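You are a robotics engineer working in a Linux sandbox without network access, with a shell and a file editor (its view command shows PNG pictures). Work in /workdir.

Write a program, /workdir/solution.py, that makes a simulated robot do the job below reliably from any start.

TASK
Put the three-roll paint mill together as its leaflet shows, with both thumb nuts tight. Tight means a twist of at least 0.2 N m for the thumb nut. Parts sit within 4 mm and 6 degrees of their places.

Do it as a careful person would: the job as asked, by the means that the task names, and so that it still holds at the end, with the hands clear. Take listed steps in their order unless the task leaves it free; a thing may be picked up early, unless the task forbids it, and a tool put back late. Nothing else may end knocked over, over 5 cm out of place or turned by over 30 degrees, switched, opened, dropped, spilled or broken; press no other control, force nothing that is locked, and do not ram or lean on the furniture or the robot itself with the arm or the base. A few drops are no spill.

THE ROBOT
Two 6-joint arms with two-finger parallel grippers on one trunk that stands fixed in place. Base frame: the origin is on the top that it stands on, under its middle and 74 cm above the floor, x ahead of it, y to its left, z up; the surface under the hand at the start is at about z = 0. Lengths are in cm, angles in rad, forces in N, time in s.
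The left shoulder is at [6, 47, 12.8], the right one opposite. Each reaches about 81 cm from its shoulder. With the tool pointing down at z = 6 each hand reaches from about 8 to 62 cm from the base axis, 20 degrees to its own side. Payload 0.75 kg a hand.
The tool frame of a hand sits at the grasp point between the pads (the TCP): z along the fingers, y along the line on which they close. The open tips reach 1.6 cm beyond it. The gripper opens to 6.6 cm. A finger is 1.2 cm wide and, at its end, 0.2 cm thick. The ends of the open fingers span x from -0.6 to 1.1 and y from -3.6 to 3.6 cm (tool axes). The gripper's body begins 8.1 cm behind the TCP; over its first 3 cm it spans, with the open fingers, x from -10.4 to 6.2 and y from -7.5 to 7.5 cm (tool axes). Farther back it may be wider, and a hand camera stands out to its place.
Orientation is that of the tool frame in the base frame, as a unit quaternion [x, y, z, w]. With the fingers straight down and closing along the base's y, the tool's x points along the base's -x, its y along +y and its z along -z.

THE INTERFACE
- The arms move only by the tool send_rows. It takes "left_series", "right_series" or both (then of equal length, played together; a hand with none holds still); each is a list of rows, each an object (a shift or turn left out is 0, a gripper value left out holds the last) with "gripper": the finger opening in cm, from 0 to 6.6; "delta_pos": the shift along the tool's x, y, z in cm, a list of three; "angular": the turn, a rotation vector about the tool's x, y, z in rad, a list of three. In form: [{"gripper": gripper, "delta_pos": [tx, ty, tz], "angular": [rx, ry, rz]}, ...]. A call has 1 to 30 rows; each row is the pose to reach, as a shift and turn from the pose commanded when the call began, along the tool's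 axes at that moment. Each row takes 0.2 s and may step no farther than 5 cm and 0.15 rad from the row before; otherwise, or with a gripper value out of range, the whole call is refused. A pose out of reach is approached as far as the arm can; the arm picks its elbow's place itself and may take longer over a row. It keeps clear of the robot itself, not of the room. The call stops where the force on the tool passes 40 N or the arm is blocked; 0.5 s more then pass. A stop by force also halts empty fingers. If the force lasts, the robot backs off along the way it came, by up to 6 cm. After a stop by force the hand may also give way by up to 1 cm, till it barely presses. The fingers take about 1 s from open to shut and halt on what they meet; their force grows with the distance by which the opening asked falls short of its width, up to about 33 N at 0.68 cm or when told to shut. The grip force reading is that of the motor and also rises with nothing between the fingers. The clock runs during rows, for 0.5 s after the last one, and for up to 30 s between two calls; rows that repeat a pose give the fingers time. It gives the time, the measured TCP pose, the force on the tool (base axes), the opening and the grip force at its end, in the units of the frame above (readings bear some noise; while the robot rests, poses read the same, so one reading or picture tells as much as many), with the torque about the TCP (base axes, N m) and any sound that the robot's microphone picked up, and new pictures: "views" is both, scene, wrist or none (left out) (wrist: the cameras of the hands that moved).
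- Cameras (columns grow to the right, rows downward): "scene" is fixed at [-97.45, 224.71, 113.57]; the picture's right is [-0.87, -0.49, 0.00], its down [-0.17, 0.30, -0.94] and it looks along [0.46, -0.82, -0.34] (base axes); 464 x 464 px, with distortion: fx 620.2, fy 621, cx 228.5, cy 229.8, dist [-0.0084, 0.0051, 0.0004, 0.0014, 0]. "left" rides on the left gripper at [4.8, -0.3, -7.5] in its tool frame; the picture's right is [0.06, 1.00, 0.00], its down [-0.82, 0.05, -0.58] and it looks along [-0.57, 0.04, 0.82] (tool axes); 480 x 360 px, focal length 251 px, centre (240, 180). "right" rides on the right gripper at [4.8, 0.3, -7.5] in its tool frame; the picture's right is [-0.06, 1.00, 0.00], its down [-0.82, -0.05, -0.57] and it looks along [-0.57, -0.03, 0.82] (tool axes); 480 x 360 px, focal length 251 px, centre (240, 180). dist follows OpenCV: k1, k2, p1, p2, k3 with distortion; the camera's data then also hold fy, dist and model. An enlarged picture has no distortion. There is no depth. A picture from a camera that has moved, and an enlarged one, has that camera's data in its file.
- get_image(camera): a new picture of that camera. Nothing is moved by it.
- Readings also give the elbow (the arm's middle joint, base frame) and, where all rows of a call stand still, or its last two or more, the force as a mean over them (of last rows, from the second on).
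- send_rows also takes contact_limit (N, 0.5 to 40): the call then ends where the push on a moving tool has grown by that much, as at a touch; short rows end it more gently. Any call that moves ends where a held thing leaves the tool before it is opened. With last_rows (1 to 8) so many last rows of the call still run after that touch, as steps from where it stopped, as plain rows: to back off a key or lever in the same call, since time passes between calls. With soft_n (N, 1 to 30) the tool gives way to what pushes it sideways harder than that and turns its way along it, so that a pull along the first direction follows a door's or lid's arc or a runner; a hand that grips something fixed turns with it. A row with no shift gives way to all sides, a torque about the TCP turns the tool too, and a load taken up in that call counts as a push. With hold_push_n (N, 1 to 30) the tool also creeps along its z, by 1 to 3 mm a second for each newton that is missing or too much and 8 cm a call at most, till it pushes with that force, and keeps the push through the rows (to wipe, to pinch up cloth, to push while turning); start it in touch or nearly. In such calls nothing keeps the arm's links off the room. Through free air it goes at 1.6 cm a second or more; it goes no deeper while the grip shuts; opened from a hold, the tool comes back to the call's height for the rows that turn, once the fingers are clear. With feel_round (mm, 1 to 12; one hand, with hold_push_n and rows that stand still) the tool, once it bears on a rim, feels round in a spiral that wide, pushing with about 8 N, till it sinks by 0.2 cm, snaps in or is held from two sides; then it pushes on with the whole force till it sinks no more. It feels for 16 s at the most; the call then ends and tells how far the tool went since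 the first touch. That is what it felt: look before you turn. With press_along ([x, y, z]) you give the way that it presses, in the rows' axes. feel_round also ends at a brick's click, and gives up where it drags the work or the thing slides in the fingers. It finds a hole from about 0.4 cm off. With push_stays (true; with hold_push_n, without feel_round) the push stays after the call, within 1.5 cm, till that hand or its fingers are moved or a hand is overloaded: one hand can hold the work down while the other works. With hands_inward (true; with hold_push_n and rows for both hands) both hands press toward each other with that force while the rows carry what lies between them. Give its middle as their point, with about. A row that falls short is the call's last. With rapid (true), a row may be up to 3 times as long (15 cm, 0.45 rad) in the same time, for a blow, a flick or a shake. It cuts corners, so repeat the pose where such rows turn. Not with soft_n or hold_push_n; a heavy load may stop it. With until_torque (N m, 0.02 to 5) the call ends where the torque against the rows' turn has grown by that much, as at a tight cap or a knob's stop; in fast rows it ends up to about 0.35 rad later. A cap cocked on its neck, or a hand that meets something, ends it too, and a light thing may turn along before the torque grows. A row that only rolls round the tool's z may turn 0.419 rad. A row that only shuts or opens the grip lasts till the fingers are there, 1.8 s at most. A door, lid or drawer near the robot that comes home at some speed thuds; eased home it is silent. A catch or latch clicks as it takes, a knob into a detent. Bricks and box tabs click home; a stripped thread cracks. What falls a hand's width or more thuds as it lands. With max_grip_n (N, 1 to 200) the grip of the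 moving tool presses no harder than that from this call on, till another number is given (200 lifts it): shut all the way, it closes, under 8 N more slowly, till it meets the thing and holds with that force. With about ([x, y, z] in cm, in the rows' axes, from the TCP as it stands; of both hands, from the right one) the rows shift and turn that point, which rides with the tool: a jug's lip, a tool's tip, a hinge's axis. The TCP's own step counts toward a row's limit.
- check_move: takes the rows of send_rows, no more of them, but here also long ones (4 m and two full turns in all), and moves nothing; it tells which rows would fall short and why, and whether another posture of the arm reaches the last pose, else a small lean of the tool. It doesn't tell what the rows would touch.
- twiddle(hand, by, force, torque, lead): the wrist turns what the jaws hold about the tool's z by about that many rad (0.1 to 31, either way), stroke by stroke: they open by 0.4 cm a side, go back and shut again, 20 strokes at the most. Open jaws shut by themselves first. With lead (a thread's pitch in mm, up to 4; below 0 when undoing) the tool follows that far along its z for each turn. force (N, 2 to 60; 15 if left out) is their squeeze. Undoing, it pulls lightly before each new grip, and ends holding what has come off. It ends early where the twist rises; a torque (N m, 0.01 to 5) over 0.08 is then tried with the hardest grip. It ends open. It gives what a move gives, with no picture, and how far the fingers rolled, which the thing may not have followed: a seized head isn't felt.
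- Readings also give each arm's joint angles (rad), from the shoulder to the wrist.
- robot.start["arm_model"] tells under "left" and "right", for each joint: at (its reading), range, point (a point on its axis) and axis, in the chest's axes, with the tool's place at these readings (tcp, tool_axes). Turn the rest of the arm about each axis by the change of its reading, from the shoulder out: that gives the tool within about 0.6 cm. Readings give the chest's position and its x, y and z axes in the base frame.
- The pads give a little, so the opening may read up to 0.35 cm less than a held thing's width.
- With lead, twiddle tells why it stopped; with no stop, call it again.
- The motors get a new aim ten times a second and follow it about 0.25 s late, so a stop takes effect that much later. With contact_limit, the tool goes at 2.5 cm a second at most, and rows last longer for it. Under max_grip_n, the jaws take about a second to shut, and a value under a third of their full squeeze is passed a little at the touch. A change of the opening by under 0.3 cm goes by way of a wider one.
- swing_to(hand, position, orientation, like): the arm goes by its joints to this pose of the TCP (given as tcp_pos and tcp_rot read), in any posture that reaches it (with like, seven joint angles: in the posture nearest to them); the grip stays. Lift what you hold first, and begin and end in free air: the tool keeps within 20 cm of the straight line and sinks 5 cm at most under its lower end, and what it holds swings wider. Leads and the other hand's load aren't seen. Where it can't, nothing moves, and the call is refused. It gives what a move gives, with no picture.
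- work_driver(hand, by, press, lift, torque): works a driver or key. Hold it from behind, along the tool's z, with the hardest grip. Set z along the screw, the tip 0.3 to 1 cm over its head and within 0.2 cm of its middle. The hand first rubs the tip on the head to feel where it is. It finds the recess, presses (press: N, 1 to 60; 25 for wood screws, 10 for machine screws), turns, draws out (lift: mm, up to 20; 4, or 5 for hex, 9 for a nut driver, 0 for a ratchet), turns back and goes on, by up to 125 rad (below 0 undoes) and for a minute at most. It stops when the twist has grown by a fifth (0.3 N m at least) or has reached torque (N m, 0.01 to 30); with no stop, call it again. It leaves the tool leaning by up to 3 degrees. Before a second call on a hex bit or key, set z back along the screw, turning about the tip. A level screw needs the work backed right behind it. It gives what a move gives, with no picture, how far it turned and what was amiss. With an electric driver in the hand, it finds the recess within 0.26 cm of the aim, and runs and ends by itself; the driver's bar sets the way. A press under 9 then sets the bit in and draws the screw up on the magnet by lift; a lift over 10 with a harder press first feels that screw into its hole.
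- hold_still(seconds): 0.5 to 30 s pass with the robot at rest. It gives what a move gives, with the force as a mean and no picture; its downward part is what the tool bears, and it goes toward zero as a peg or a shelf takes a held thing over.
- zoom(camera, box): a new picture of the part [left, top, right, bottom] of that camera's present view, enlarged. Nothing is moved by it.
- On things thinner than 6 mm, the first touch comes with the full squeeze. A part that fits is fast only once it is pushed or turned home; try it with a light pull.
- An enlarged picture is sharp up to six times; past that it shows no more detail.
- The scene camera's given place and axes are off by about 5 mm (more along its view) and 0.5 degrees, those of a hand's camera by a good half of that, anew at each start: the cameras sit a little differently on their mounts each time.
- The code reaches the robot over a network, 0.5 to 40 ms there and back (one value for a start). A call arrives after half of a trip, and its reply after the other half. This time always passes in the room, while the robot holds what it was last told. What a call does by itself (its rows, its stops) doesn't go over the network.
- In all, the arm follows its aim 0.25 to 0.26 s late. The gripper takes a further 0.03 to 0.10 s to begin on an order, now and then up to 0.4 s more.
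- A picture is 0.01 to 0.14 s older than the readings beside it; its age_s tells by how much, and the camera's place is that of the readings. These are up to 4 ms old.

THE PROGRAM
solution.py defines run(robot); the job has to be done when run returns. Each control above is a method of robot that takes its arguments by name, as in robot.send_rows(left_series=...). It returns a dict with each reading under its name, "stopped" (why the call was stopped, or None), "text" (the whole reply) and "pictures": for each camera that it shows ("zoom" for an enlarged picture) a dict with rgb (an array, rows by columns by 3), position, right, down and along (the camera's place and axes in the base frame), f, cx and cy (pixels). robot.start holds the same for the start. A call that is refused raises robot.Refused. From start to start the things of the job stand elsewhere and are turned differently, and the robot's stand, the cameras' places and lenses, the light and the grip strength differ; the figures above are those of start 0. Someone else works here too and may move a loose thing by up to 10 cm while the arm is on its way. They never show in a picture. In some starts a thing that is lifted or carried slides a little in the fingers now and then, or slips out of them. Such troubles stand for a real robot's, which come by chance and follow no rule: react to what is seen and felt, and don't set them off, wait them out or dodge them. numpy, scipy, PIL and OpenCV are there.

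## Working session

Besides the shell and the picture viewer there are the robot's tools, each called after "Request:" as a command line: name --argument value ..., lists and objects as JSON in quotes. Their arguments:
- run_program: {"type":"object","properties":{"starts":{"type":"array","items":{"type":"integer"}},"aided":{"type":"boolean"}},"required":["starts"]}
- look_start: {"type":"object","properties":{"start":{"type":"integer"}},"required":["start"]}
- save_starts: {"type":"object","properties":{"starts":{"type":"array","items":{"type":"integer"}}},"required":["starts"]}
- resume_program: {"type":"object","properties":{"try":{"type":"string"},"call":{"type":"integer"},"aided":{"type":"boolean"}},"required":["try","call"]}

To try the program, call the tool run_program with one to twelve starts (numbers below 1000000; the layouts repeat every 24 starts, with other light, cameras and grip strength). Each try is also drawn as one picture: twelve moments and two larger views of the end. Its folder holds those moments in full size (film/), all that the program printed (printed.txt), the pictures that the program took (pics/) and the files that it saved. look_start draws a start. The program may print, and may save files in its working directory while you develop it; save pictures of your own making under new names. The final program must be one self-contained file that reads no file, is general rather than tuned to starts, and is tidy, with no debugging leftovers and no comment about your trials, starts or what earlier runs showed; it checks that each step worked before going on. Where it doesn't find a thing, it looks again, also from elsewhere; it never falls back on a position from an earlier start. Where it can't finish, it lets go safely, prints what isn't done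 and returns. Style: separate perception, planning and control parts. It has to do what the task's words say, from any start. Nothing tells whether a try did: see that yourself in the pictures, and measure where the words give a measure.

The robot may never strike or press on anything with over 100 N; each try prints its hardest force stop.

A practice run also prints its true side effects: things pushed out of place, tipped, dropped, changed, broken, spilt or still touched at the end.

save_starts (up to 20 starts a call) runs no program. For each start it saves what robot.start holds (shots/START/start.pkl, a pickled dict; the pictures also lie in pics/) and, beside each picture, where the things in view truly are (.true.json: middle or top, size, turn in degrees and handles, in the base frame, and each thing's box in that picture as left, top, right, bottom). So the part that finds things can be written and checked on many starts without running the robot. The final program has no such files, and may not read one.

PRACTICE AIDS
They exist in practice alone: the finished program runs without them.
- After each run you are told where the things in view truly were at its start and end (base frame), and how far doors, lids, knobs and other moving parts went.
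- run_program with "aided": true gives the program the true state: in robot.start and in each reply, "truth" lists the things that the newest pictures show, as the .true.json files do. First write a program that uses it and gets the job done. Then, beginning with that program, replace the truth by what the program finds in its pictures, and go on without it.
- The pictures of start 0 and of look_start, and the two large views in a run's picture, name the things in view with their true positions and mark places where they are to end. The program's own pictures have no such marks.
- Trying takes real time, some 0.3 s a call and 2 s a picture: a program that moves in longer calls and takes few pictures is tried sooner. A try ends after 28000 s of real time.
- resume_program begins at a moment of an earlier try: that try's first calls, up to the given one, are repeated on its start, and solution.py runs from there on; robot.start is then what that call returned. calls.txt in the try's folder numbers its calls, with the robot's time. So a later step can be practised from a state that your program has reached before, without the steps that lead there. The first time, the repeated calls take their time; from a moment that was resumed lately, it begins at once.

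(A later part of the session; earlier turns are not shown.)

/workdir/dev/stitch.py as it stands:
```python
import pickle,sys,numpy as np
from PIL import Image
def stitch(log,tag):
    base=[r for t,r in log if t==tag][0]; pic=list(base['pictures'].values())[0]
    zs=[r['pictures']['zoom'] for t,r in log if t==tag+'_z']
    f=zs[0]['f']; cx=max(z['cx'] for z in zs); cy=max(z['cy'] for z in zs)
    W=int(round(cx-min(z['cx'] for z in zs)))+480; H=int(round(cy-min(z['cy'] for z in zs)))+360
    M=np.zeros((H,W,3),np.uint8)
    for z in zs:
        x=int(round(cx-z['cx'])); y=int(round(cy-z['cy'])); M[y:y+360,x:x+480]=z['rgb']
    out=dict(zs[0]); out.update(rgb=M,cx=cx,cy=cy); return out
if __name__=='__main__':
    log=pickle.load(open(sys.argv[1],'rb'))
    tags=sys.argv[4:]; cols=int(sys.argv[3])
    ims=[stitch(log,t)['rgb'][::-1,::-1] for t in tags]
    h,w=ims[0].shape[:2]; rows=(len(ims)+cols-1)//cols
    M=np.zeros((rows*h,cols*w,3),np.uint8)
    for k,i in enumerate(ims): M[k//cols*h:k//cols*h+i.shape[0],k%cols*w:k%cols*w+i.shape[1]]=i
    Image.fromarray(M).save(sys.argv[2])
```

View /tmp/m0.png

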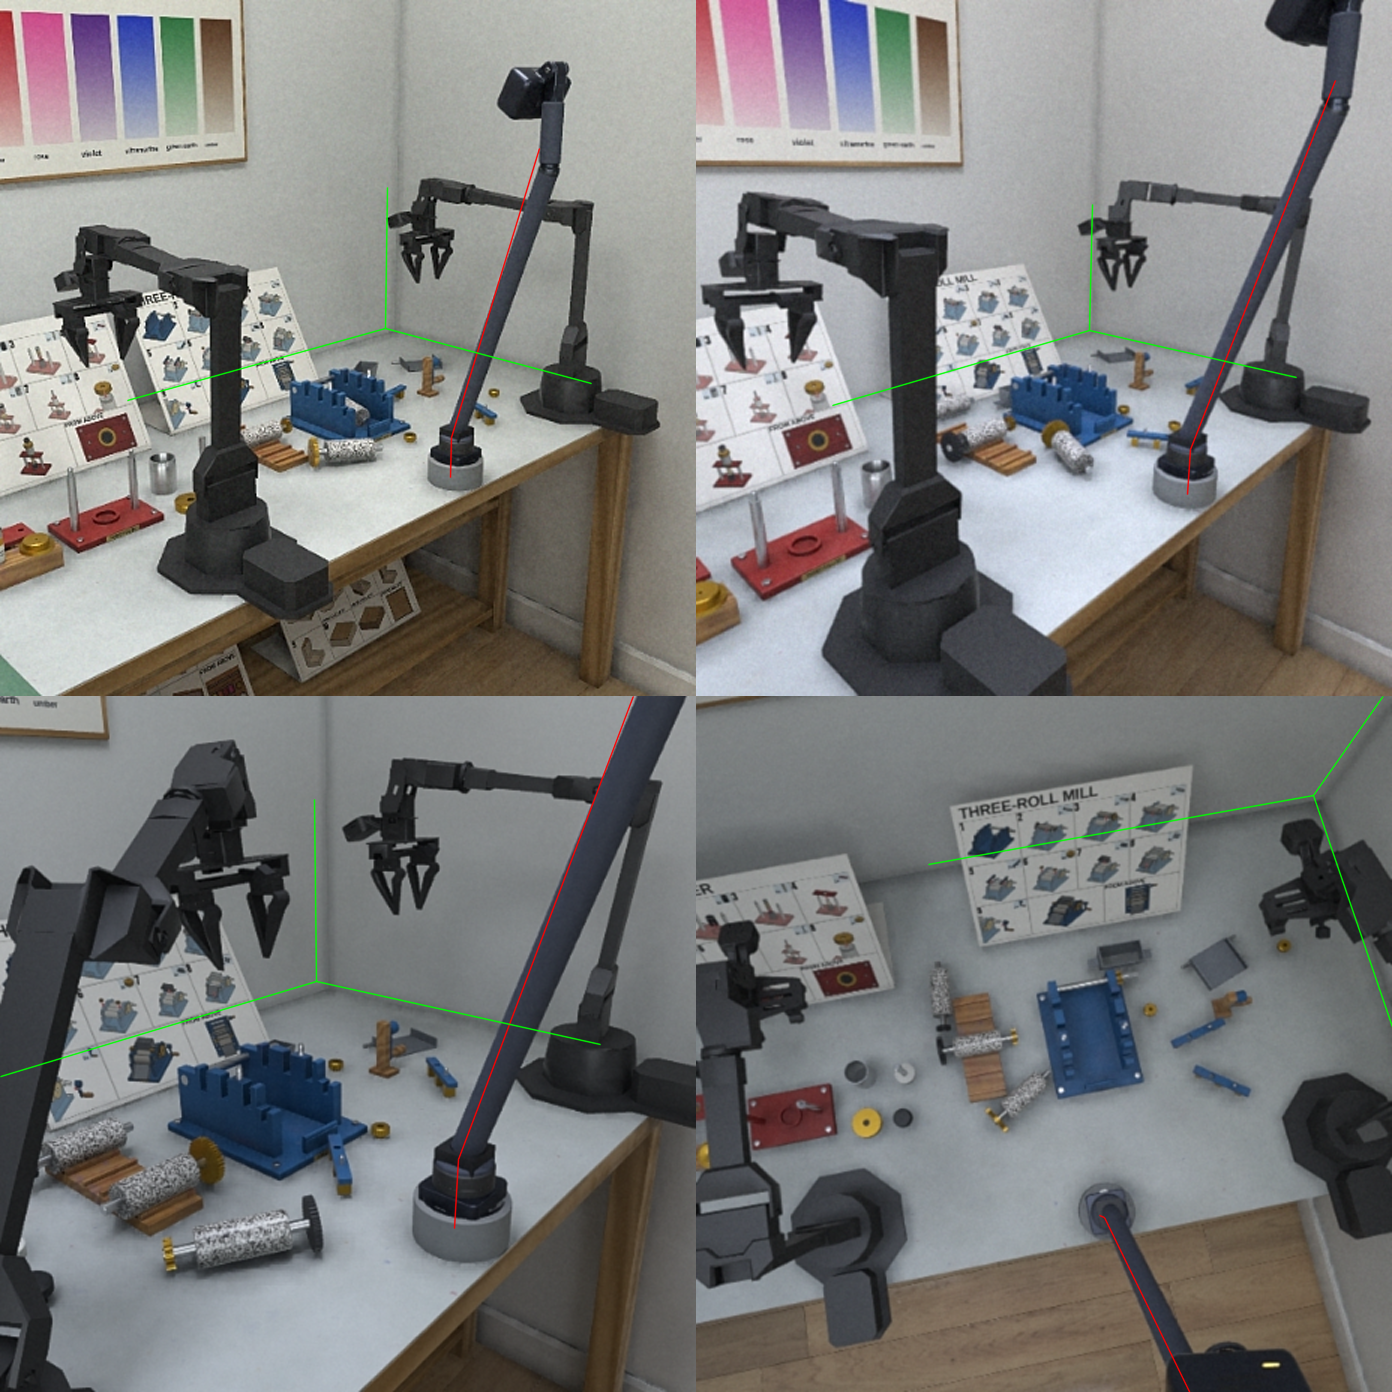

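```bash
cd /workdir && ls && ls dev src runs && cat src/a_head.py src/b_solids.py
```

```text
dev
pics
runs
shots
solution.py
src
start0
dev:
ba0.py
base.py
cal_frame.py
cal_kin0.py
cal_kin1.py
cal_parts.py
e1.py
frameP.pkl
kin0.pkl
mont.py
shapes0.py
stitch.py
tools.py

runs:
002_start1
003_start0
004_start0
005_start0
006_start0
007_start0
007_start8
008_start3
008_start8
009_start8

src:
a_head.py
b_solids.py
d_vision.py
"""Assemble the three-roll paint mill with a two-armed robot.

Lengths are in cm and angles in rad.  Poses are 4 x 4 matrices.

  Geometry    poses and small helpers
  Models      the shapes of the mill, its parts and the fingers
  Perception  edge fits of these shapes to the pictures of the hand cameras
  Planning    arm kinematics, collision checks and the choice of grasps
  Control     arm motion, picking and placing, and the leaflet's steps
"""
import itertools

import cv2
import numpy as np
from scipy.spatial import ConvexHull
from scipy.spatial.transform import Rotation

# ======================================================================================
# Geometry
# ======================================================================================

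X, Y, Z = np.eye(3)
DEG = np.pi / 180


def unit(v):
    v = np.asarray(v, float)
    return v / (np.linalg.norm(v, axis=-1, keepdims=True) + 1e-12)


def skew(v):
    return np.array([[0, -v[2], v[1]], [v[2], 0, -v[0]], [-v[1], v[0], 0.0]])


def rot(vector):
    """The rotation matrix of a rotation vector."""
    angle = np.sqrt(np.dot(vector, vector))
    if angle < 1e-9:
        return np.eye(3)
    k = skew(np.asarray(vector) / angle)
    return np.eye(3) + np.sin(angle) * k + (1 - np.cos(angle)) * k @ k


def rotvec(matrix):
    """The rotation vector of a rotation matrix."""
    v = 0.5 * np.array([matrix[2, 1] - matrix[1, 2], matrix[0, 2] - matrix[2, 0], matrix[1, 0] - matrix[0, 1]])
    sine, cosine = np.sqrt(v @ v), 0.5 * (matrix[0, 0] + matrix[1, 1] + matrix[2, 2] - 1)
    if cosine < -0.99:
        return Rotation.from_matrix(matrix).as_rotvec()
    return v * (np.arctan2(sine, cosine) / sine) if sine > 1e-9 else v


def pose(position=(0, 0, 0), rotation=None):
    out = np.eye(4)
    out[:3, 3] = position
    if rotation is not None:
        out[:3, :3] = rotation
    return out


def inv(p):
    return pose(-p[:3, :3].T @ p[:3, 3], p[:3, :3].T)


def apply(p, points):
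    return np.asarray(points, float) @ p[:3, :3].T + p[:3, 3]


def shifted(p, shift):
    """The pose moved along the outer axes."""
    return pose(p[:3, 3] + shift, p[:3, :3])


def to_pose(step):
    """The pose of a six-vector (shift, rotation vector)."""
    return pose(step[:3], rot(step[3:]))


def to_step(p):
    return np.concatenate([p[:3, 3], rotvec(p[:3, :3])])


def between(a, b, share):
    """The pose that lies this share of the way from a to b."""
    return a @ to_pose(share * to_step(inv(a) @ b))


def gap(a, b):
    """Distance and angle between two poses."""
    step = to_step(inv(a) @ b)
    return np.linalg.norm(step[:3]), np.linalg.norm(step[3:])


def adjoint(p):
    """Carries a small step in the axes of p over to the outer axes."""
    r = p[:3, :3]
    return np.block([[r, skew(p[:3, 3]) @ r], [np.zeros((3, 3)), r]])


def spread(shift, turn_deg):
    """Covariance of a small step, from one or three deviations each of shift and turn."""
    return np.diag(np.concatenate([np.ones(3) * shift, np.ones(3) * np.asarray(turn_deg) * DEG]) ** 2)


def carry(covariance, p):
    """A covariance given in the axes of p, in the outer axes."""
    a = adjoint(p)
    return a @ covariance @ a.T


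def wrap(angle, period=2 * np.pi):
    return (angle + period / 2) % period - period / 2


def heading(p):
    return np.arctan2(p[1, 0], p[0, 0])


# ======================================================================================
# Models
# ======================================================================================

TABLE, BLUE, BRASS, STEEL, SHEET, GRANITE, BLACK, WOOD, HOLE, HIDDEN = range(10)
EDGE_STEP = 0.1


class Polyhedron:
    """The convex hull of some corners.  trust is the weight of its edges in a fit."""

    def __init__(self, corners, material, trust=1.0):
        self.corners, self.material, self.trust = np.array(corners, float), material, trust
        planes = []
        for plane in ConvexHull(self.corners).equations:
            if not any(np.allclose(plane, other, atol=1e-6) for other in planes):
                planes.append(plane)
        self.planes = np.array(planes)
        on_plane = np.abs(self.corners @ self.planes[:, :3].T + self.planes[:, 3]) < 1e-6
        self.edges = [(self.corners[i], self.corners[j])
                      for i, j in itertools.combinations(range(len(self.corners)), 2)
                      if (on_plane[i] & on_plane[j]).sum() >= 2]

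    def outline(self):
        return [line_points(a, b) for a, b in self.edges]


class Cylinder:
    """A cylinder along one of the three axes, from lo to hi, through the point `at`."""

    def __init__(self, axis, lo, hi, radius, material, at=(0, 0, 0), trust=1.0):
        self.axis, self.radius, self.material, self.trust = np.eye(3)[axis], radius, material, trust
        self.base = np.array(at, float)
        self.base[axis], self.length = min(lo, hi), abs(hi - lo)
        self.across = np.eye(3)[[(axis + 1) % 3, (axis + 2) % 3]]
        self.corners = np.vstack([p for p, _ in self.outline(12)])

    def outline(self, count=None):
        count = count or max(12, int(2 * np.pi * self.radius / EDGE_STEP))
        a = np.arange(count) * 2 * np.pi / count
        out = np.column_stack([np.cos(a), np.sin(a)]) @ self.across
        return [(self.base + end * self.axis + self.radius * out, np.cross(self.axis, out))
                for end in (0, self.length)]

    def contour(self, eye):
        """The two lines along which an eye at that place sees the side end."""
        out = eye - self.base
        out = out - (out @ self.axis) * self.axis
        cosine = self.radius / (np.linalg.norm(out) + 1e-9)
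        if cosine >= 1 or self.length < 2 * EDGE_STEP:
            return []
        out = unit(out)
        side = np.sqrt(1 - cosine ** 2) * np.cross(self.axis, out)
        feet = [self.base + self.radius * (cosine * out + sign * side) for sign in (-1, 1)]
        return [line_points(foot, foot + self.length * self.axis) for foot in feet]


def line_points(a, b):
    """Points along a line and its direction at each."""
    count = max(1, int(np.linalg.norm(b - a) / EDGE_STEP))
    return a + np.outer((np.arange(count) + 0.5) / count, b - a), np.tile(unit(b - a), (count, 1))


def box(xs, ys, zs, material, trust=1.0):
    return Polyhedron(list(itertools.product(xs, ys, zs)), material, trust)


def prism(axis, lo, hi, outline, material, trust=1.0):
    """A convex outline, given in the two other coordinates, drawn out along an axis."""
    return Polyhedron([np.insert(np.array(p, float), axis, end) for p in outline for end in (lo, hi)],
                      material, trust)


class Shape:
    """A rigid thing made of convex solids: it gives its edges and can be hit by rays."""

    def __init__(self, solids):
        self.solids = solids
        self.corners = np.vstack([s.corners for s in solids])
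        self.centre = (self.corners.min(0) + self.corners.max(0)) / 2
        self.radius = np.linalg.norm(self.corners - self.centre, axis=1).max()
        self.fixed_edges = self._gather([(s, s.outline()) for s in solids if s.trust > 0])

    @staticmethod
    def _gather(lines_of_solids):
        rows = [np.column_stack([p, t, np.full(len(p), s.trust)]) for s, lines in lines_of_solids for p, t in lines]
        return np.vstack(rows) if rows else np.zeros((0, 7))

    def edges(self, eye):
        """Rows of point, direction and trust for all edges and contours, hidden ones too."""
        contours = [(s, s.contour(eye)) for s in self.solids if isinstance(s, Cylinder) and s.trust > 0]
        return np.vstack([self.fixed_edges, self._gather(contours)])

    def cast(self, eye, rays):
        """For each ray the length (in ray lengths) to the first hit, its material and its normal."""
        depth, material, normal = np.full(len(rays), np.inf), np.full(len(rays), TABLE), np.zeros((len(rays), 3))
        for solid in self.solids:
            hit = _hit_cylinder if isinstance(solid, Cylinder) else _hit_polyhedron
            index, length, facing = hit(solid, eye, rays)
            nearer = length < depth[index]
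            index = index[nearer]
            depth[index], material[index], normal[index] = length[nearer], solid.material, facing[nearer]
        return depth, material, normal


def _hit_polyhedron(solid, eye, rays):
    normals = solid.planes[:, :3]
    inside = -(normals @ eye + solid.planes[:, 3])
    front = inside < 0
    if not front.any() or front.all():
        return np.zeros(0, int), np.zeros(0), np.zeros((0, 3))
    nearness = (normals / np.where(np.abs(inside) < 1e-9, 1e-9, inside)[:, None]) @ rays.T
    enter = nearness[front].min(0)
    index = np.flatnonzero(enter > np.maximum(nearness[~front].max(0), 1e-9))
    return index, 1 / enter[index], normals[front][nearness[front][:, index].argmin(0)]


def _hit_cylinder(solid, eye, rays):
    start, flat = solid.across @ (eye - solid.base), rays @ solid.across.T
    a, b = (flat ** 2).sum(1) + 1e-12, flat @ start
    room = b * b - a * (start @ start - solid.radius ** 2)
    index = np.flatnonzero(room > 0)
    a, b, root = a[index], b[index], np.sqrt(room[index])
    along, height = rays[index] @ solid.axis + 1e-12, (eye - solid.base) @ solid.axis
    caps = np.array([-height / along, (solid.length - height) / along])
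    side, cap = (-b - root) / a, caps.min(0)
    enter = np.maximum(side, cap)
    hit = (enter > 0) & (enter < np.minimum((-b + root) / a, caps.max(0)))
    outward = (start + enter[:, None] * flat[index]) @ solid.across / solid.radius
    facing = np.where((side > cap)[:, None], outward, -np.sign(along)[:, None] * solid.axis)
    return index[hit], enter[hit], facing[hit]
```

```bash
cd /workdir && cat src/d_vision.py && cat dev/base.py && cat dev/shapes0.py && cat dev/tools.py
```

```text
# ======================================================================================
# Perception: fitting shapes to pictures
# ======================================================================================

# What each material looks like: its blueness (B - R) / (B + R), and its log brightness
# against the table's (nan where it varies too much to tell).
BLUENESS = np.array([0, 0.55, -0.65, 0, 0.06, 0, 0, -0.42, np.nan, np.nan])
BRIGHTNESS = np.array([0, -0.9, np.nan, np.nan, -0.5, -0.3, -1.7, -0.6, -1.6, np.nan])


class View:
    """One picture of a hand camera, white-balanced, with its lens."""

    def __init__(self, picture, gains=(1, 1, 1)):
        self.f, self.centre = picture["f"], np.array([picture["cx"] - 0.5, picture["cy"] - 0.5])
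        self.raw = picture["rgb"].astype(np.float32) * np.array(gains, np.float32)
        self.rgb = cv2.GaussianBlur(self.raw, (0, 0), 0.7)
        self.looks = looks(self.rgb)
        self.size = np.array(self.rgb.shape[1::-1])

    def project(self, points):
        return self.centre + self.f * points[..., :2] / np.maximum(points[..., 2:], 1e-3)

    def rays(self, pixels):
        return np.concatenate([(pixels - self.centre) / self.f, np.ones(pixels.shape[:-1] + (1,))], -1)

    def holds(self, pixels, border=3):
        return ((pixels > border) & (pixels < self.size - 1 - border)).all(-1)


def read_at(image, pixels):
    """Bilinear values of an image at a 2-D array of pixels."""
    return cv2.remap(image, pixels.astype(np.float32), None, cv2.INTER_LINEAR, borderMode=cv2.BORDER_REPLICATE)


def looks(rgb):
    """Blueness and log brightness, along the last axis."""
    red, blue = rgb[..., 0], rgb[..., 2]
    return np.stack([(blue - red) / (blue + red + 20), np.log((red + rgb[..., 1] + blue) / 3 + 8)], -1)


def cast_scene(scene, rays):
    """First hits of camera rays in a scene, which is a list of (shape, pose in the camera)."""
    depth, material, normal = np.full(len(rays), np.inf), np.full(len(rays), TABLE), np.zeros((len(rays), 3))
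    directions = unit(rays)
    for shape, place in scene:
        centre = apply(place, shape.centre)
        along = directions @ centre
        index = np.flatnonzero(centre @ centre - np.maximum(along, 0) ** 2 < shape.radius ** 2)
        if len(index):
            d, m, n = shape.cast(inv(place)[:3, 3], rays[index] @ place[:3, :3])
            nearer = d < depth[index]
            index = index[nearer]
            depth[index], material[index], normal[index] = d[nearer], m[nearer], n[nearer] @ place[:3, :3].T
    return depth, material, normal


class Edges:
    """The edges of a shape that a view should show, and the materials on their two sides."""

    def __init__(self, shape, place, view, others=(), spacing=4.0):
        rows = shape.edges(inv(place)[:3, 3])
        seen = apply(place, rows[:, :3])
        pixels = view.project(seen)
        along = view.project(seen + EDGE_STEP * rows[:, 3:6] @ place[:3, :3].T) - pixels
        length = np.linalg.norm(along, axis=1)
        usable = (seen[:, 2] > 2) & view.holds(pixels)
        turn = np.floor(np.cumsum(np.where(usable, np.minimum(length / spacing, 1), 0)))
        index = np.flatnonzero(usable & (np.diff(turn, prepend=0) > 0))
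        along = unit(along[index])
        pixels, normals, depth = pixels[index], np.column_stack([-along[:, 1], along[:, 0]]), seen[index, 2]

        rays = view.rays(np.stack([pixels - 0.6 * normals, pixels + 0.6 * normals])).reshape(-1, 3)
        d, m, n = (a.reshape(2, len(index), *a.shape[1:]) for a in cast_scene([(shape, place), *others], rays))
        d = np.minimum(d, 1e3)
        slack = 0.1 + 2.0 * np.sqrt(depth / view.f)
        own = np.abs(d - depth) < slack
        in_sight = own.any(0) & (d.min(0) > depth - slack) & (m != HIDDEN).all(0)
        crease = (n[0] * n[1]).sum(1) < 0.8
        step = (np.abs(d[0] - d[1]) > slack + 0.1)
        keep = in_sight & ((m[0] != m[1]) | crease | step)
        self.view, self.index = view, index[keep]
        self.points, self.normals, self.trust = rows[self.index, :3], normals[keep], rows[self.index, 6]
        self.pixels, self.sides = pixels[keep], m[:, keep]

    def __len__(self):
        return len(self.points)

    def likeness(self, change):
        """How well changes of look across a line suit each edge (axis 0), from 0 to 1."""
        tint_due = (BLUENESS[self.sides[1]] - BLUENESS[self.sides[0]])[:, None]
        light_due = (BRIGHTNESS[self.sides[1]] - BRIGHTNESS[self.sides[0]])[:, None]
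        tint, light = change[..., 0], change[..., 1]
        by_tint = np.abs(np.nan_to_num(tint_due)) > 0.3
        by_light = np.abs(np.nan_to_num(light_due)) > 0.45
        light = np.where(by_light, light * np.sign(np.nan_to_num(light_due)), np.abs(light))
        alike = np.where(np.isnan(tint_due), 1, np.exp(-(tint / 0.3) ** 2))
        return np.clip(np.where(by_tint, tint / np.where(by_tint, tint_due, 1) * 2.2 - 0.2,
                                alike * (light - 0.02) / 0.16), 0, 1)

    def search(self, reach, count=4):
        """The best few places along each edge's normal where the picture has such an edge."""
        steps = np.arange(-reach - 2, reach + 3)
        line = self.pixels[:, None] + steps[:, None] * self.normals[:, None]
        along = self.normals[:, None, ::-1] * [1, -1]
        colours = sum(read_at(self.view.rgb, line + k * along) for k in (-1.5, 0, 1.5)) / 3
        slope = np.linalg.norm(colours[:, 2:] - colours[:, :-2], axis=2)
        left, middle, right = slope[:, :-2], slope[:, 1:-1], slope[:, 2:]
        peak = (middle > left) & (middle >= right) & self.view.holds(line[:, 2:-2], 1)
        look = looks(colours)
        quality = peak * self.likeness(look[:, 4:] - look[:, :-4])
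        quality *= 0.5 + 0.5 * middle / ((middle * (quality > 0.2)).max(1, keepdims=True) + 1e-6).clip(middle)
        offset = steps[2:-2] + 0.5 * (left - right) / np.minimum(left - 2 * middle + right, -1e-6)
        best = np.argsort(-quality, axis=1)[:, :count]
        self.quality = np.take_along_axis(quality, best, 1)
        self.offsets = np.where(self.quality > 0, np.take_along_axis(offset, best, 1), 0)

    def slide(self, reach, stride=2):
        """The best shift of all edges together, within reach pixels, and the mean likeness there."""
        steps = np.arange(-reach, reach + 1, stride)
        shifts = np.stack(np.meshgrid(steps, steps), -1).reshape(-1, 2)
        middle, half = self.pixels[:, None] + shifts, 0.9 * stride * self.normals[:, None]
        score = self.trust @ self.likeness(read_at(self.view.looks, middle + half)
                                           - read_at(self.view.looks, middle - half)) / self.trust.sum()
        return shifts[score.argmax()], score.max()

    def jacobian(self, place):
        """How far each edge moves along its normal for a small step of the shape."""
        seen = apply(place, self.points)
        pull = np.column_stack([self.normals, -(self.normals * seen[:, :2]).sum(1) / seen[:, 2]])
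        pull = (pull * self.view.f / seen[:, 2:]) @ place[:3, :3]
        return np.hstack([pull, np.cross(self.points, pull)])


class Fit:
    """A shape's pose in the camera, its covariance, and the share of its edges that were found."""

    def __init__(self, place, covariance, score=0.0, count=0):
        self.place, self.covariance, self.score, self.count = place, covariance, score, count


EDGE_NOISE = 2.0


def fit_shape(shape, guess, covariance, views, others=(), start=None, reaches=(10, 5, 3)):
    """Pull a shape's edges onto those of the views.  guess and covariance are the prior."""
    place, prior = (guess if start is None else start), np.linalg.inv(covariance)
    result = Fit(place, covariance)
    for reach in reaches:
        edges = [e for e in (Edges(shape, place, view, others) for view in views) if len(e)]
        if sum(map(len, edges)) < 8:
            return Fit(place, covariance)
        for e in edges:
            e.search(reach)
        jacobian = np.vstack([e.jacobian(place) for e in edges])
        offsets, quality = np.vstack([e.offsets for e in edges]), np.vstack([e.quality for e in edges])
        trust = np.concatenate([e.trust for e in edges])
        pull, step = prior @ to_step(inv(place) @ guess), np.zeros(6)
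        for width in np.geomspace(0.6 * reach, max(0.6, 0.15 * reach), 8):
            vote = quality * np.exp(-0.5 * ((offsets - (jacobian @ step)[:, None]) / width) ** 2)
            total = vote.sum(1)
            weight = trust * total / (total + 0.15) / EDGE_NOISE ** 2
            aim = (vote * offsets).sum(1) / (total + 1e-9)
            information = prior + jacobian.T @ (weight[:, None] * jacobian)
            step = np.linalg.solve(information, pull + jacobian.T @ (weight * aim))
        found = (np.minimum(2 * quality, 1) * np.exp(-0.5 * ((offsets - (jacobian @ step)[:, None]) / 1.2) ** 4)).max(1)
        place = place @ to_pose(step)
        result = Fit(place, np.linalg.inv(information), found @ trust / trust.sum(), trust.sum())
    return result


import numpy as np, pickle, time
from scipy.spatial.transform import Rotation as Rot
DOWN = np.diag([-1.,1.,-1.])
def Rz(a): return Rot.from_rotvec([0,0,a]).as_matrix()
def Ry(a): return Rot.from_rotvec([0,a,0]).as_matrix()
def Rx(a): return Rot.from_rotvec([a,0,0]).as_matrix()
LOG=[]
def keep(r,tag):
    LOG.append((tag,{k:v for k,v in r.items() if k not in('text',)}))
def dump():
    pickle.dump(LOG,open('log.pkl','wb'))
class Arm:
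    def __init__(s, robot, hand):
        s.r=robot; s.h=hand
        s.take(robot.start)
    def take(s,st):
        s.last=st
        s.p=np.array(st[s.h+'_tcp_pos']); s.R=Rot.from_quat(st[s.h+'_tcp_rot']).as_matrix()
    def go(s,p,R,grip=None,step=3.0,astep=0.14,quiet=False,**kw):
        p=np.array(p,float)
        while True:
            d=s.R.T@(p-s.p); w=Rot.from_matrix(s.R.T@R).as_rotvec()
            n=max(1,int(np.ceil(max(np.linalg.norm(d)/step,np.linalg.norm(w)/astep))))
            m=min(n,30)
            rows=[]
            for i in range(1,m+1):
                row={'delta_pos':list(d*i/n),'angular':list(w*i/n)}
                if grip is not None: row['gripper']=grip
                rows.append(row)
            s.take(s.r.send_rows(**{s.h+'_series':rows},**kw))
            if s.last['stopped']: print('STOP',s.last['stopped']); break
            if m==n: break
        if not quiet: print(s.h,'cmd',p.round(2),'meas',s.p,'rot err',np.degrees(Rot.from_matrix(s.R@R.T).as_rotvec()).round(2), 't',s.last['time'])
        return s.last
    def look(s,P,dist,az,tilt,**kw):
        # tool tilted by `tilt` forward, heading az; P seen 12 deg above the picture's centre
        R=Rz(az)@Ry(-tilt)@DOWN
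        a=np.radians(22)
        ray=np.array([-np.sin(a),0,np.cos(a)])
        p=np.array(P,float)-R@(np.array([4.8,0,-7.5])+dist*ray)
        return s.go(p,R,**kw)
def proj(pic,P):
    d=np.array(P,float)-pic['position']
    z=d@pic['along']
    return np.array([pic['cx']+pic['f']*(d@pic['right'])/z, pic['cy']+pic['f']*(d@pic['down'])/z])
def zoom_at(robot,cam,pic,P,half):
    u,v=proj(pic,P)
    u=np.clip(u,half*4/3,480-half*4/3); v=np.clip(v,half,360-half)
    return robot.zoom(camera=cam,box=[int(u-half*4/3),int(v-half),int(u+half*4/3),int(v+half)])
def mosaic(robot,arm,tag,x0=80,y0=0,nx=4,ny=3,w=80):
    r=robot.get_image(camera=arm.h); r=dict(r); r['arm']={k:v for k,v in arm.last.items() if k not in('pictures','text','truth')}; keep(r,tag)
    h=w*3//4
    for j in range(ny):
        for i in range(nx):
            keep(robot.zoom(camera=arm.h,box=[x0+i*w,y0+j*h,x0+(i+1)*w,y0+(j+1)*h]),tag+'_z')
def frame_shape(P):
    g=lambda k:P[k]
    s=[box((P['bx0'],P['bx1']),(-P['by'],P['by']),(0,P['bz']),BLUE)]
    p,w=P['pitch'],P['sw']
    for sg in (-1,1):
        ys=(sg*P['yi'],sg*P['yo'])
        prof=[(P['xf'],P['n0'],P['zf']),(P['n0'],P['n1'],P['zn']),(P['n1'],P['x0'],P['zf']),(P['x0'],-p-w,P['zt']),(-p-w,-p+w,P['zs']),(-p+w,-w,P['zt']),(-w,w,P['zs']),(w,p-w,P['zt']),(p-w,p+w,P['zs']),(p+w,P['x1'],P['zt']),(P['x1'],P['xr'],P['zr'])]
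        for a,b,z in prof: s.append(box((a,b),ys,(P['bz'],z),BLUE))
        s.append(Cylinder(2,P['zt'],P['zstud'],P['rstud'],STEEL,(P['xstud'],sg*P['ystud'],0)))
        for x in (P['xb0'],P['xb1']): s.append(Cylinder(2,P['bz'],P['zb'],P['rb'],STEEL,(x,sg*P['yb'],0),0.3))
    at=(P['xd'],0,P['zd'])
    s.append(Cylinder(1,-P['yi'],P['yi'],P['rd'],STEEL,at))
    s.append(Cylinder(1,-P['yo'],-P['yp0'],P['rd'],STEEL,at,0))
    s.append(Cylinder(1,-P['yp0'],-P['yp1'],P['rp'],BRASS,at,0.2))
    s.append(Cylinder(1,-P['yp1'],-P['yc'],P['rc'],STEEL,at))
    s.append(box((P['xd']-P['sq'],P['xd']+P['sq']),(-P['yc'],-P['ysq']),(P['zd']-P['sq'],P['zd']+P['sq']),STEEL))
    s.append(box((P['xg']-P['wg'],P['xg']+P['wg']),(-P['yg'],P['yg']),(P['bz'],P['zg0']),BLUE,0.5))
    s.append(Cylinder(1,-P['yg'],P['yg'],P['rg'],BLUE,(P['xg'],0,P['zg']),0.5))
    return Shape(s)
FRAME0=dict(bx0=-11.6,bx1=9.6,by=8.45,bz=1.0,pitch=4.1,sw=0.65,yi=4.8,yo=6.4,xf=-8.5,n0=-7.5,n1=-6.6,zf=6.9,zn=5.35,x0=-5.8,zt=9.5,zs=6.35,x1=5.75,xr=9.3,zr=8.3,zstud=11.05,rstud=0.4,xstud=-2.05,ystud=5.6,xb0=-10.2,xb1=8.7,yb=7.5,zb=1.3,rb=0.5,xd=7.9,zd=7.0,rd=0.6,yp0=6.8,yp1=7.7,rp=1.35,yc=8.9,rc=0.9,sq=0.5,ysq=11.0,xg=-10.45,wg=0.35,yg=3.0,zg0=2.5,zg=2.7,rg=0.3)
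def roll_shape(P,left,right):
    s=[Cylinder(1,-P['hl'],P['hl'],P['r'],GRANITE)]
    for sg,gear in ((1,left),(-1,right)):
        end=P['ge']if gear else P['se']
        s.append(Cylinder(1,sg*P['hl'],sg*end,P['rs'],STEEL))
        if gear: s.append(Cylinder(1,sg*P['g0'],sg*P['g1'],P[gear[0]],gear[1],trust=0.3))
    return Shape(s)
ROLL0=dict(hl=4.5,r=2.0,ge=7.7,se=6.6,rs=0.6,g0=6.8,g1=7.6,big=2.6,small=1.45)
def comb_shape(P):
    s=[box((-P['hl'],P['hl']),(-P['hw'],P['hw']),(P['z0'],P['z1']),BLUE)]
    for x in (-P['pitch'],0,P['pitch']): s.append(box((x-P['tw'],x+P['tw']),(-P['ty'],P['ty']),(0,P['z0']),BRASS))
    s.append(Cylinder(2,P['z1'],P['zp'],P['rp'],STEEL,(P['xp'],0,0)))
    s.append(Cylinder(2,P['z1'],P['z1']+0.01,P['rh'],HOLE,(P['xh'],0,0)))
    return Shape(s)
COMB0=dict(hl=5.6,hw=0.8,z0=1.9,z1=2.6,pitch=4.1,tw=0.57,ty=0.72,zp=3.8,rp=0.3,xp=2.3,rh=0.47,xh=-2.05)
def hopper_shape(P):
    s=[]; t=P['t']
    for sg in (-1,1):
        s.append(prism(1,-P['hl']+t,P['hl']-t,[(sg*P['w0'],0),(sg*(P['w0']-t),0),(sg*P['w1'],P['h']),(sg*(P['w1']-t),P['h'])],SHEET))
        s.append(prism(1,sg*(P['hl']-t),sg*P['hl'],[(-P['w0'],0),(P['w0'],0),(-P['w1'],P['h']),(P['w1'],P['h'])],SHEET))
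        s.append(box((-P['ew'],P['ew']),(sg*P['hl'],sg*P['el']),(P['e0'],P['e1']),SHEET))
        s.append(Cylinder(2,P['e1'],P['e1']+0.01,P['rh'],STEEL,(0,sg*P['yh'],0)))
    return Shape(s)
HOPPER0=dict(t=0.15,hl=4.45,w0=1.5,w1=2.3,h=4.0,ew=0.9,el=6.5,e0=0.9,e1=1.2,rh=0.4,yh=5.6)
def chute_shape(P):
    s=[box((P['x0'],P['x1']),(-P['hw'],P['hw']),(P['z0'],P['z1']),SHEET)]
    for sg in (-1,1):
        s.append(box((P['x0'],P['xw']),(sg*P['wi'],sg*P['hw']),(P['z1'],P['zw']),SHEET))
        s.append(Cylinder(1,sg*P['hw'],sg*P['pl'],P['rp'],STEEL,(0,0,P['zp'])))
    return Shape(s)
CHUTE0=dict(x0=-7.0,x1=0.8,hw=4.45,z0=0.15,z1=0.35,xw=0.4,wi=4.2,zw=1.8,pl=6.6,rp=0.4,zp=0.4)
def crank_shape(P):
    # origin: middle of the hub's inner face; +y toward the mill; arm hangs along -z
    s=[Cylinder(1,-P['hl'],0,P['r'],BLUE),
       box((-P['aw'],P['aw']),(P['a0'],P['a1']),(P['az'],-0.9),BLUE),
       Cylinder(1,P['h1'],P['a0'],P['hr'],WOOD,(0,0,P['hz']),0.3),
       box((-P['sq'],P['sq']),(-P['hl']-0.01,-P['hl']),(-P['sq'],P['sq']),STEEL)]
    return Shape(s)
CRANK0=dict(hl=2.0,r=1.1,aw=0.6,a0=-1.0,a1=-0.2,az=-5.0,h1=-4.8,hr=0.75,hz=-4.5,sq=0.56)
def post_shape(P):
    return Shape([box((-P['w'],P['w']),(P['y0'],P['y1']),(P['bz'],P['h']),WOOD),box((-P['bw'],P['bw']),(P['b0'],P['b1']),(0,P['bz']),WOOD)])
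POST0=dict(w=0.8,y0=0.0,y1=1.4,bz=0.8,h=8.6,bw=2.0,b0=-1.2,b1=2.0)
def nut_shape(P):
    return Shape([Cylinder(2,P['z0'],P['h'],P['r'],BRASS),Cylinder(2,0,P['z0'],P['rb'],BRASS,trust=0.3),Cylinder(2,P['h'],P['h']+0.01,P['rh'],HOLE)])
NUT0=dict(z0=0.4,h=1.5,r=1.27,rb=0.8,rh=0.42)
import sys,pickle,time,os
sys.path.insert(0,'/workdir/dev')
from stitch import stitch
from PIL import Image
def campose(pic):
    R=np.column_stack([pic['right'],pic['down'],pic['along']]); u,_,vt=np.linalg.svd(R)
    return pose(pic['position'],u@vt)
def draw(view,items,others=(),scale=1,rot180=True):
    im=np.clip(view.raw,0,255).astype(np.uint8)
    if scale!=1: im=cv2.resize(im,None,fx=scale,fy=scale,interpolation=cv2.INTER_CUBIC)
    for k,(shape,place) in enumerate(items):
        e=Edges(shape,place,view,list(others)+[x for j,x in enumerate(items) if j!=k])
        if not len(e): continue
        e.search(3)
        ok=((e.quality>0.3)&(np.abs(e.offsets)<1.3)).any(1)
        for p,o in zip(e.pixels,ok):
            cv2.circle(im,tuple(int(round(v)) for v in ((p+0.5)*scale-0.5)*8),8,(0,255,0) if o else (255,0,0),-1,cv2.LINE_AA,3)
    return im[::-1,::-1] if rot180 else im
def save(ims,cols,out='/tmp/m0.png',scale=1):
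    h=max(i.shape[0] for i in ims); w=max(i.shape[1] for i in ims); rows=(len(ims)+cols-1)//cols
    M=np.zeros((rows*h,cols*w,3),np.uint8)
    for k,i in enumerate(ims): M[k//cols*h:k//cols*h+i.shape[0],k%cols*w:k%cols*w+i.shape[1]]=i
    if scale!=1: M=cv2.resize(M,None,fx=scale,fy=scale,interpolation=cv2.INTER_AREA)
    Image.fromarray(M).save(out)
def calibrate(make,P,free,shots,iters=4,reach=4,sig=0.3,posecov=None):
    """shots: list of dict(views, place, guess, cov, others). Joint fit of shape parameters and poses."""
    P=dict(P); P0=dict(P); n=len(free)
    for it in range(iters):
        shape=make(P); alts=[]
        for k in free:
            Q=dict(P); Q[k]+=1e-7; alts.append(make(Q))
        N=n+6*len(shots); Js=[];O=[];Qs=[];W=[]
        for si,s in enumerate(shots):
            eye=inv(s['place'])[:3,3]; base=shape.edges(eye)[:,:3]
            dP=[]
            for a in alts:
                b=a.edges(eye)[:,:3]; assert b.shape==base.shape,(free[len(dP)],)
                dP.append((b-base)/1e-7)
            for v in s['views']:
                e=Edges(shape,s['place'],v,s.get('others',()))
                if not len(e): continue
                e.search(reach); j=e.jacobian(s['place']); J=np.zeros((len(e),N))
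                J[:,n+6*si:n+6*si+6]=j
                for k in range(n): J[:,k]=(dP[k][e.index]*j[:,:3]).sum(1)
                Js.append(J);O.append(e.offsets);Qs.append(e.quality);W.append(e.trust)
        J=np.vstack(Js);O=np.vstack(O);Q=np.vstack(Qs);W=np.concatenate(W)
        pr=np.zeros((N,N)); pull=np.zeros(N)
        for k in range(n): pr[k,k]=1/sig**2; pull[k]=(P0[free[k]]-P[free[k]])/sig**2
        for si,s in enumerate(shots):
            sl=slice(n+6*si,n+6*si+6); pr[sl,sl]=np.linalg.inv(s['cov']); pull[sl]=pr[sl,sl]@to_step(inv(s['place'])@s['guess'])
        st=np.zeros(N)
        for width in np.geomspace(0.6*reach,max(0.7,0.15*reach),8):
            vote=Q*np.exp(-0.5*((O-(J@st)[:,None])/width)**2); tot=vote.sum(1); w=W*tot/(tot+0.15)/4; aim=(vote*O).sum(1)/(tot+1e-9)
            H=pr+J.T@(w[:,None]*J); st=np.linalg.solve(H,pull+J.T@(w*aim))
        for k in range(n): P[free[k]]+=st[k]
        for si,s in enumerate(shots): s['place']=s['place']@to_pose(st[n+6*si:n+6*si+6])
        sd=np.sqrt(np.diag(np.linalg.inv(H)))[:n]
    print('inl %.2f'%(w.sum()*4/W.sum()),' '.join(f'{k}={P[k]:.3f}({s*1000:.0f})' for k,s in zip(free,sd)))
    return P
def jitter(P): return {k:v+0.002*np.sin(i*i+1.0) for i,(k,v) in enumerate(P.items())}
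def tiles(log,tag):
    return [View(r['pictures']['zoom']) for t,r in log if t==tag+'_z']
```

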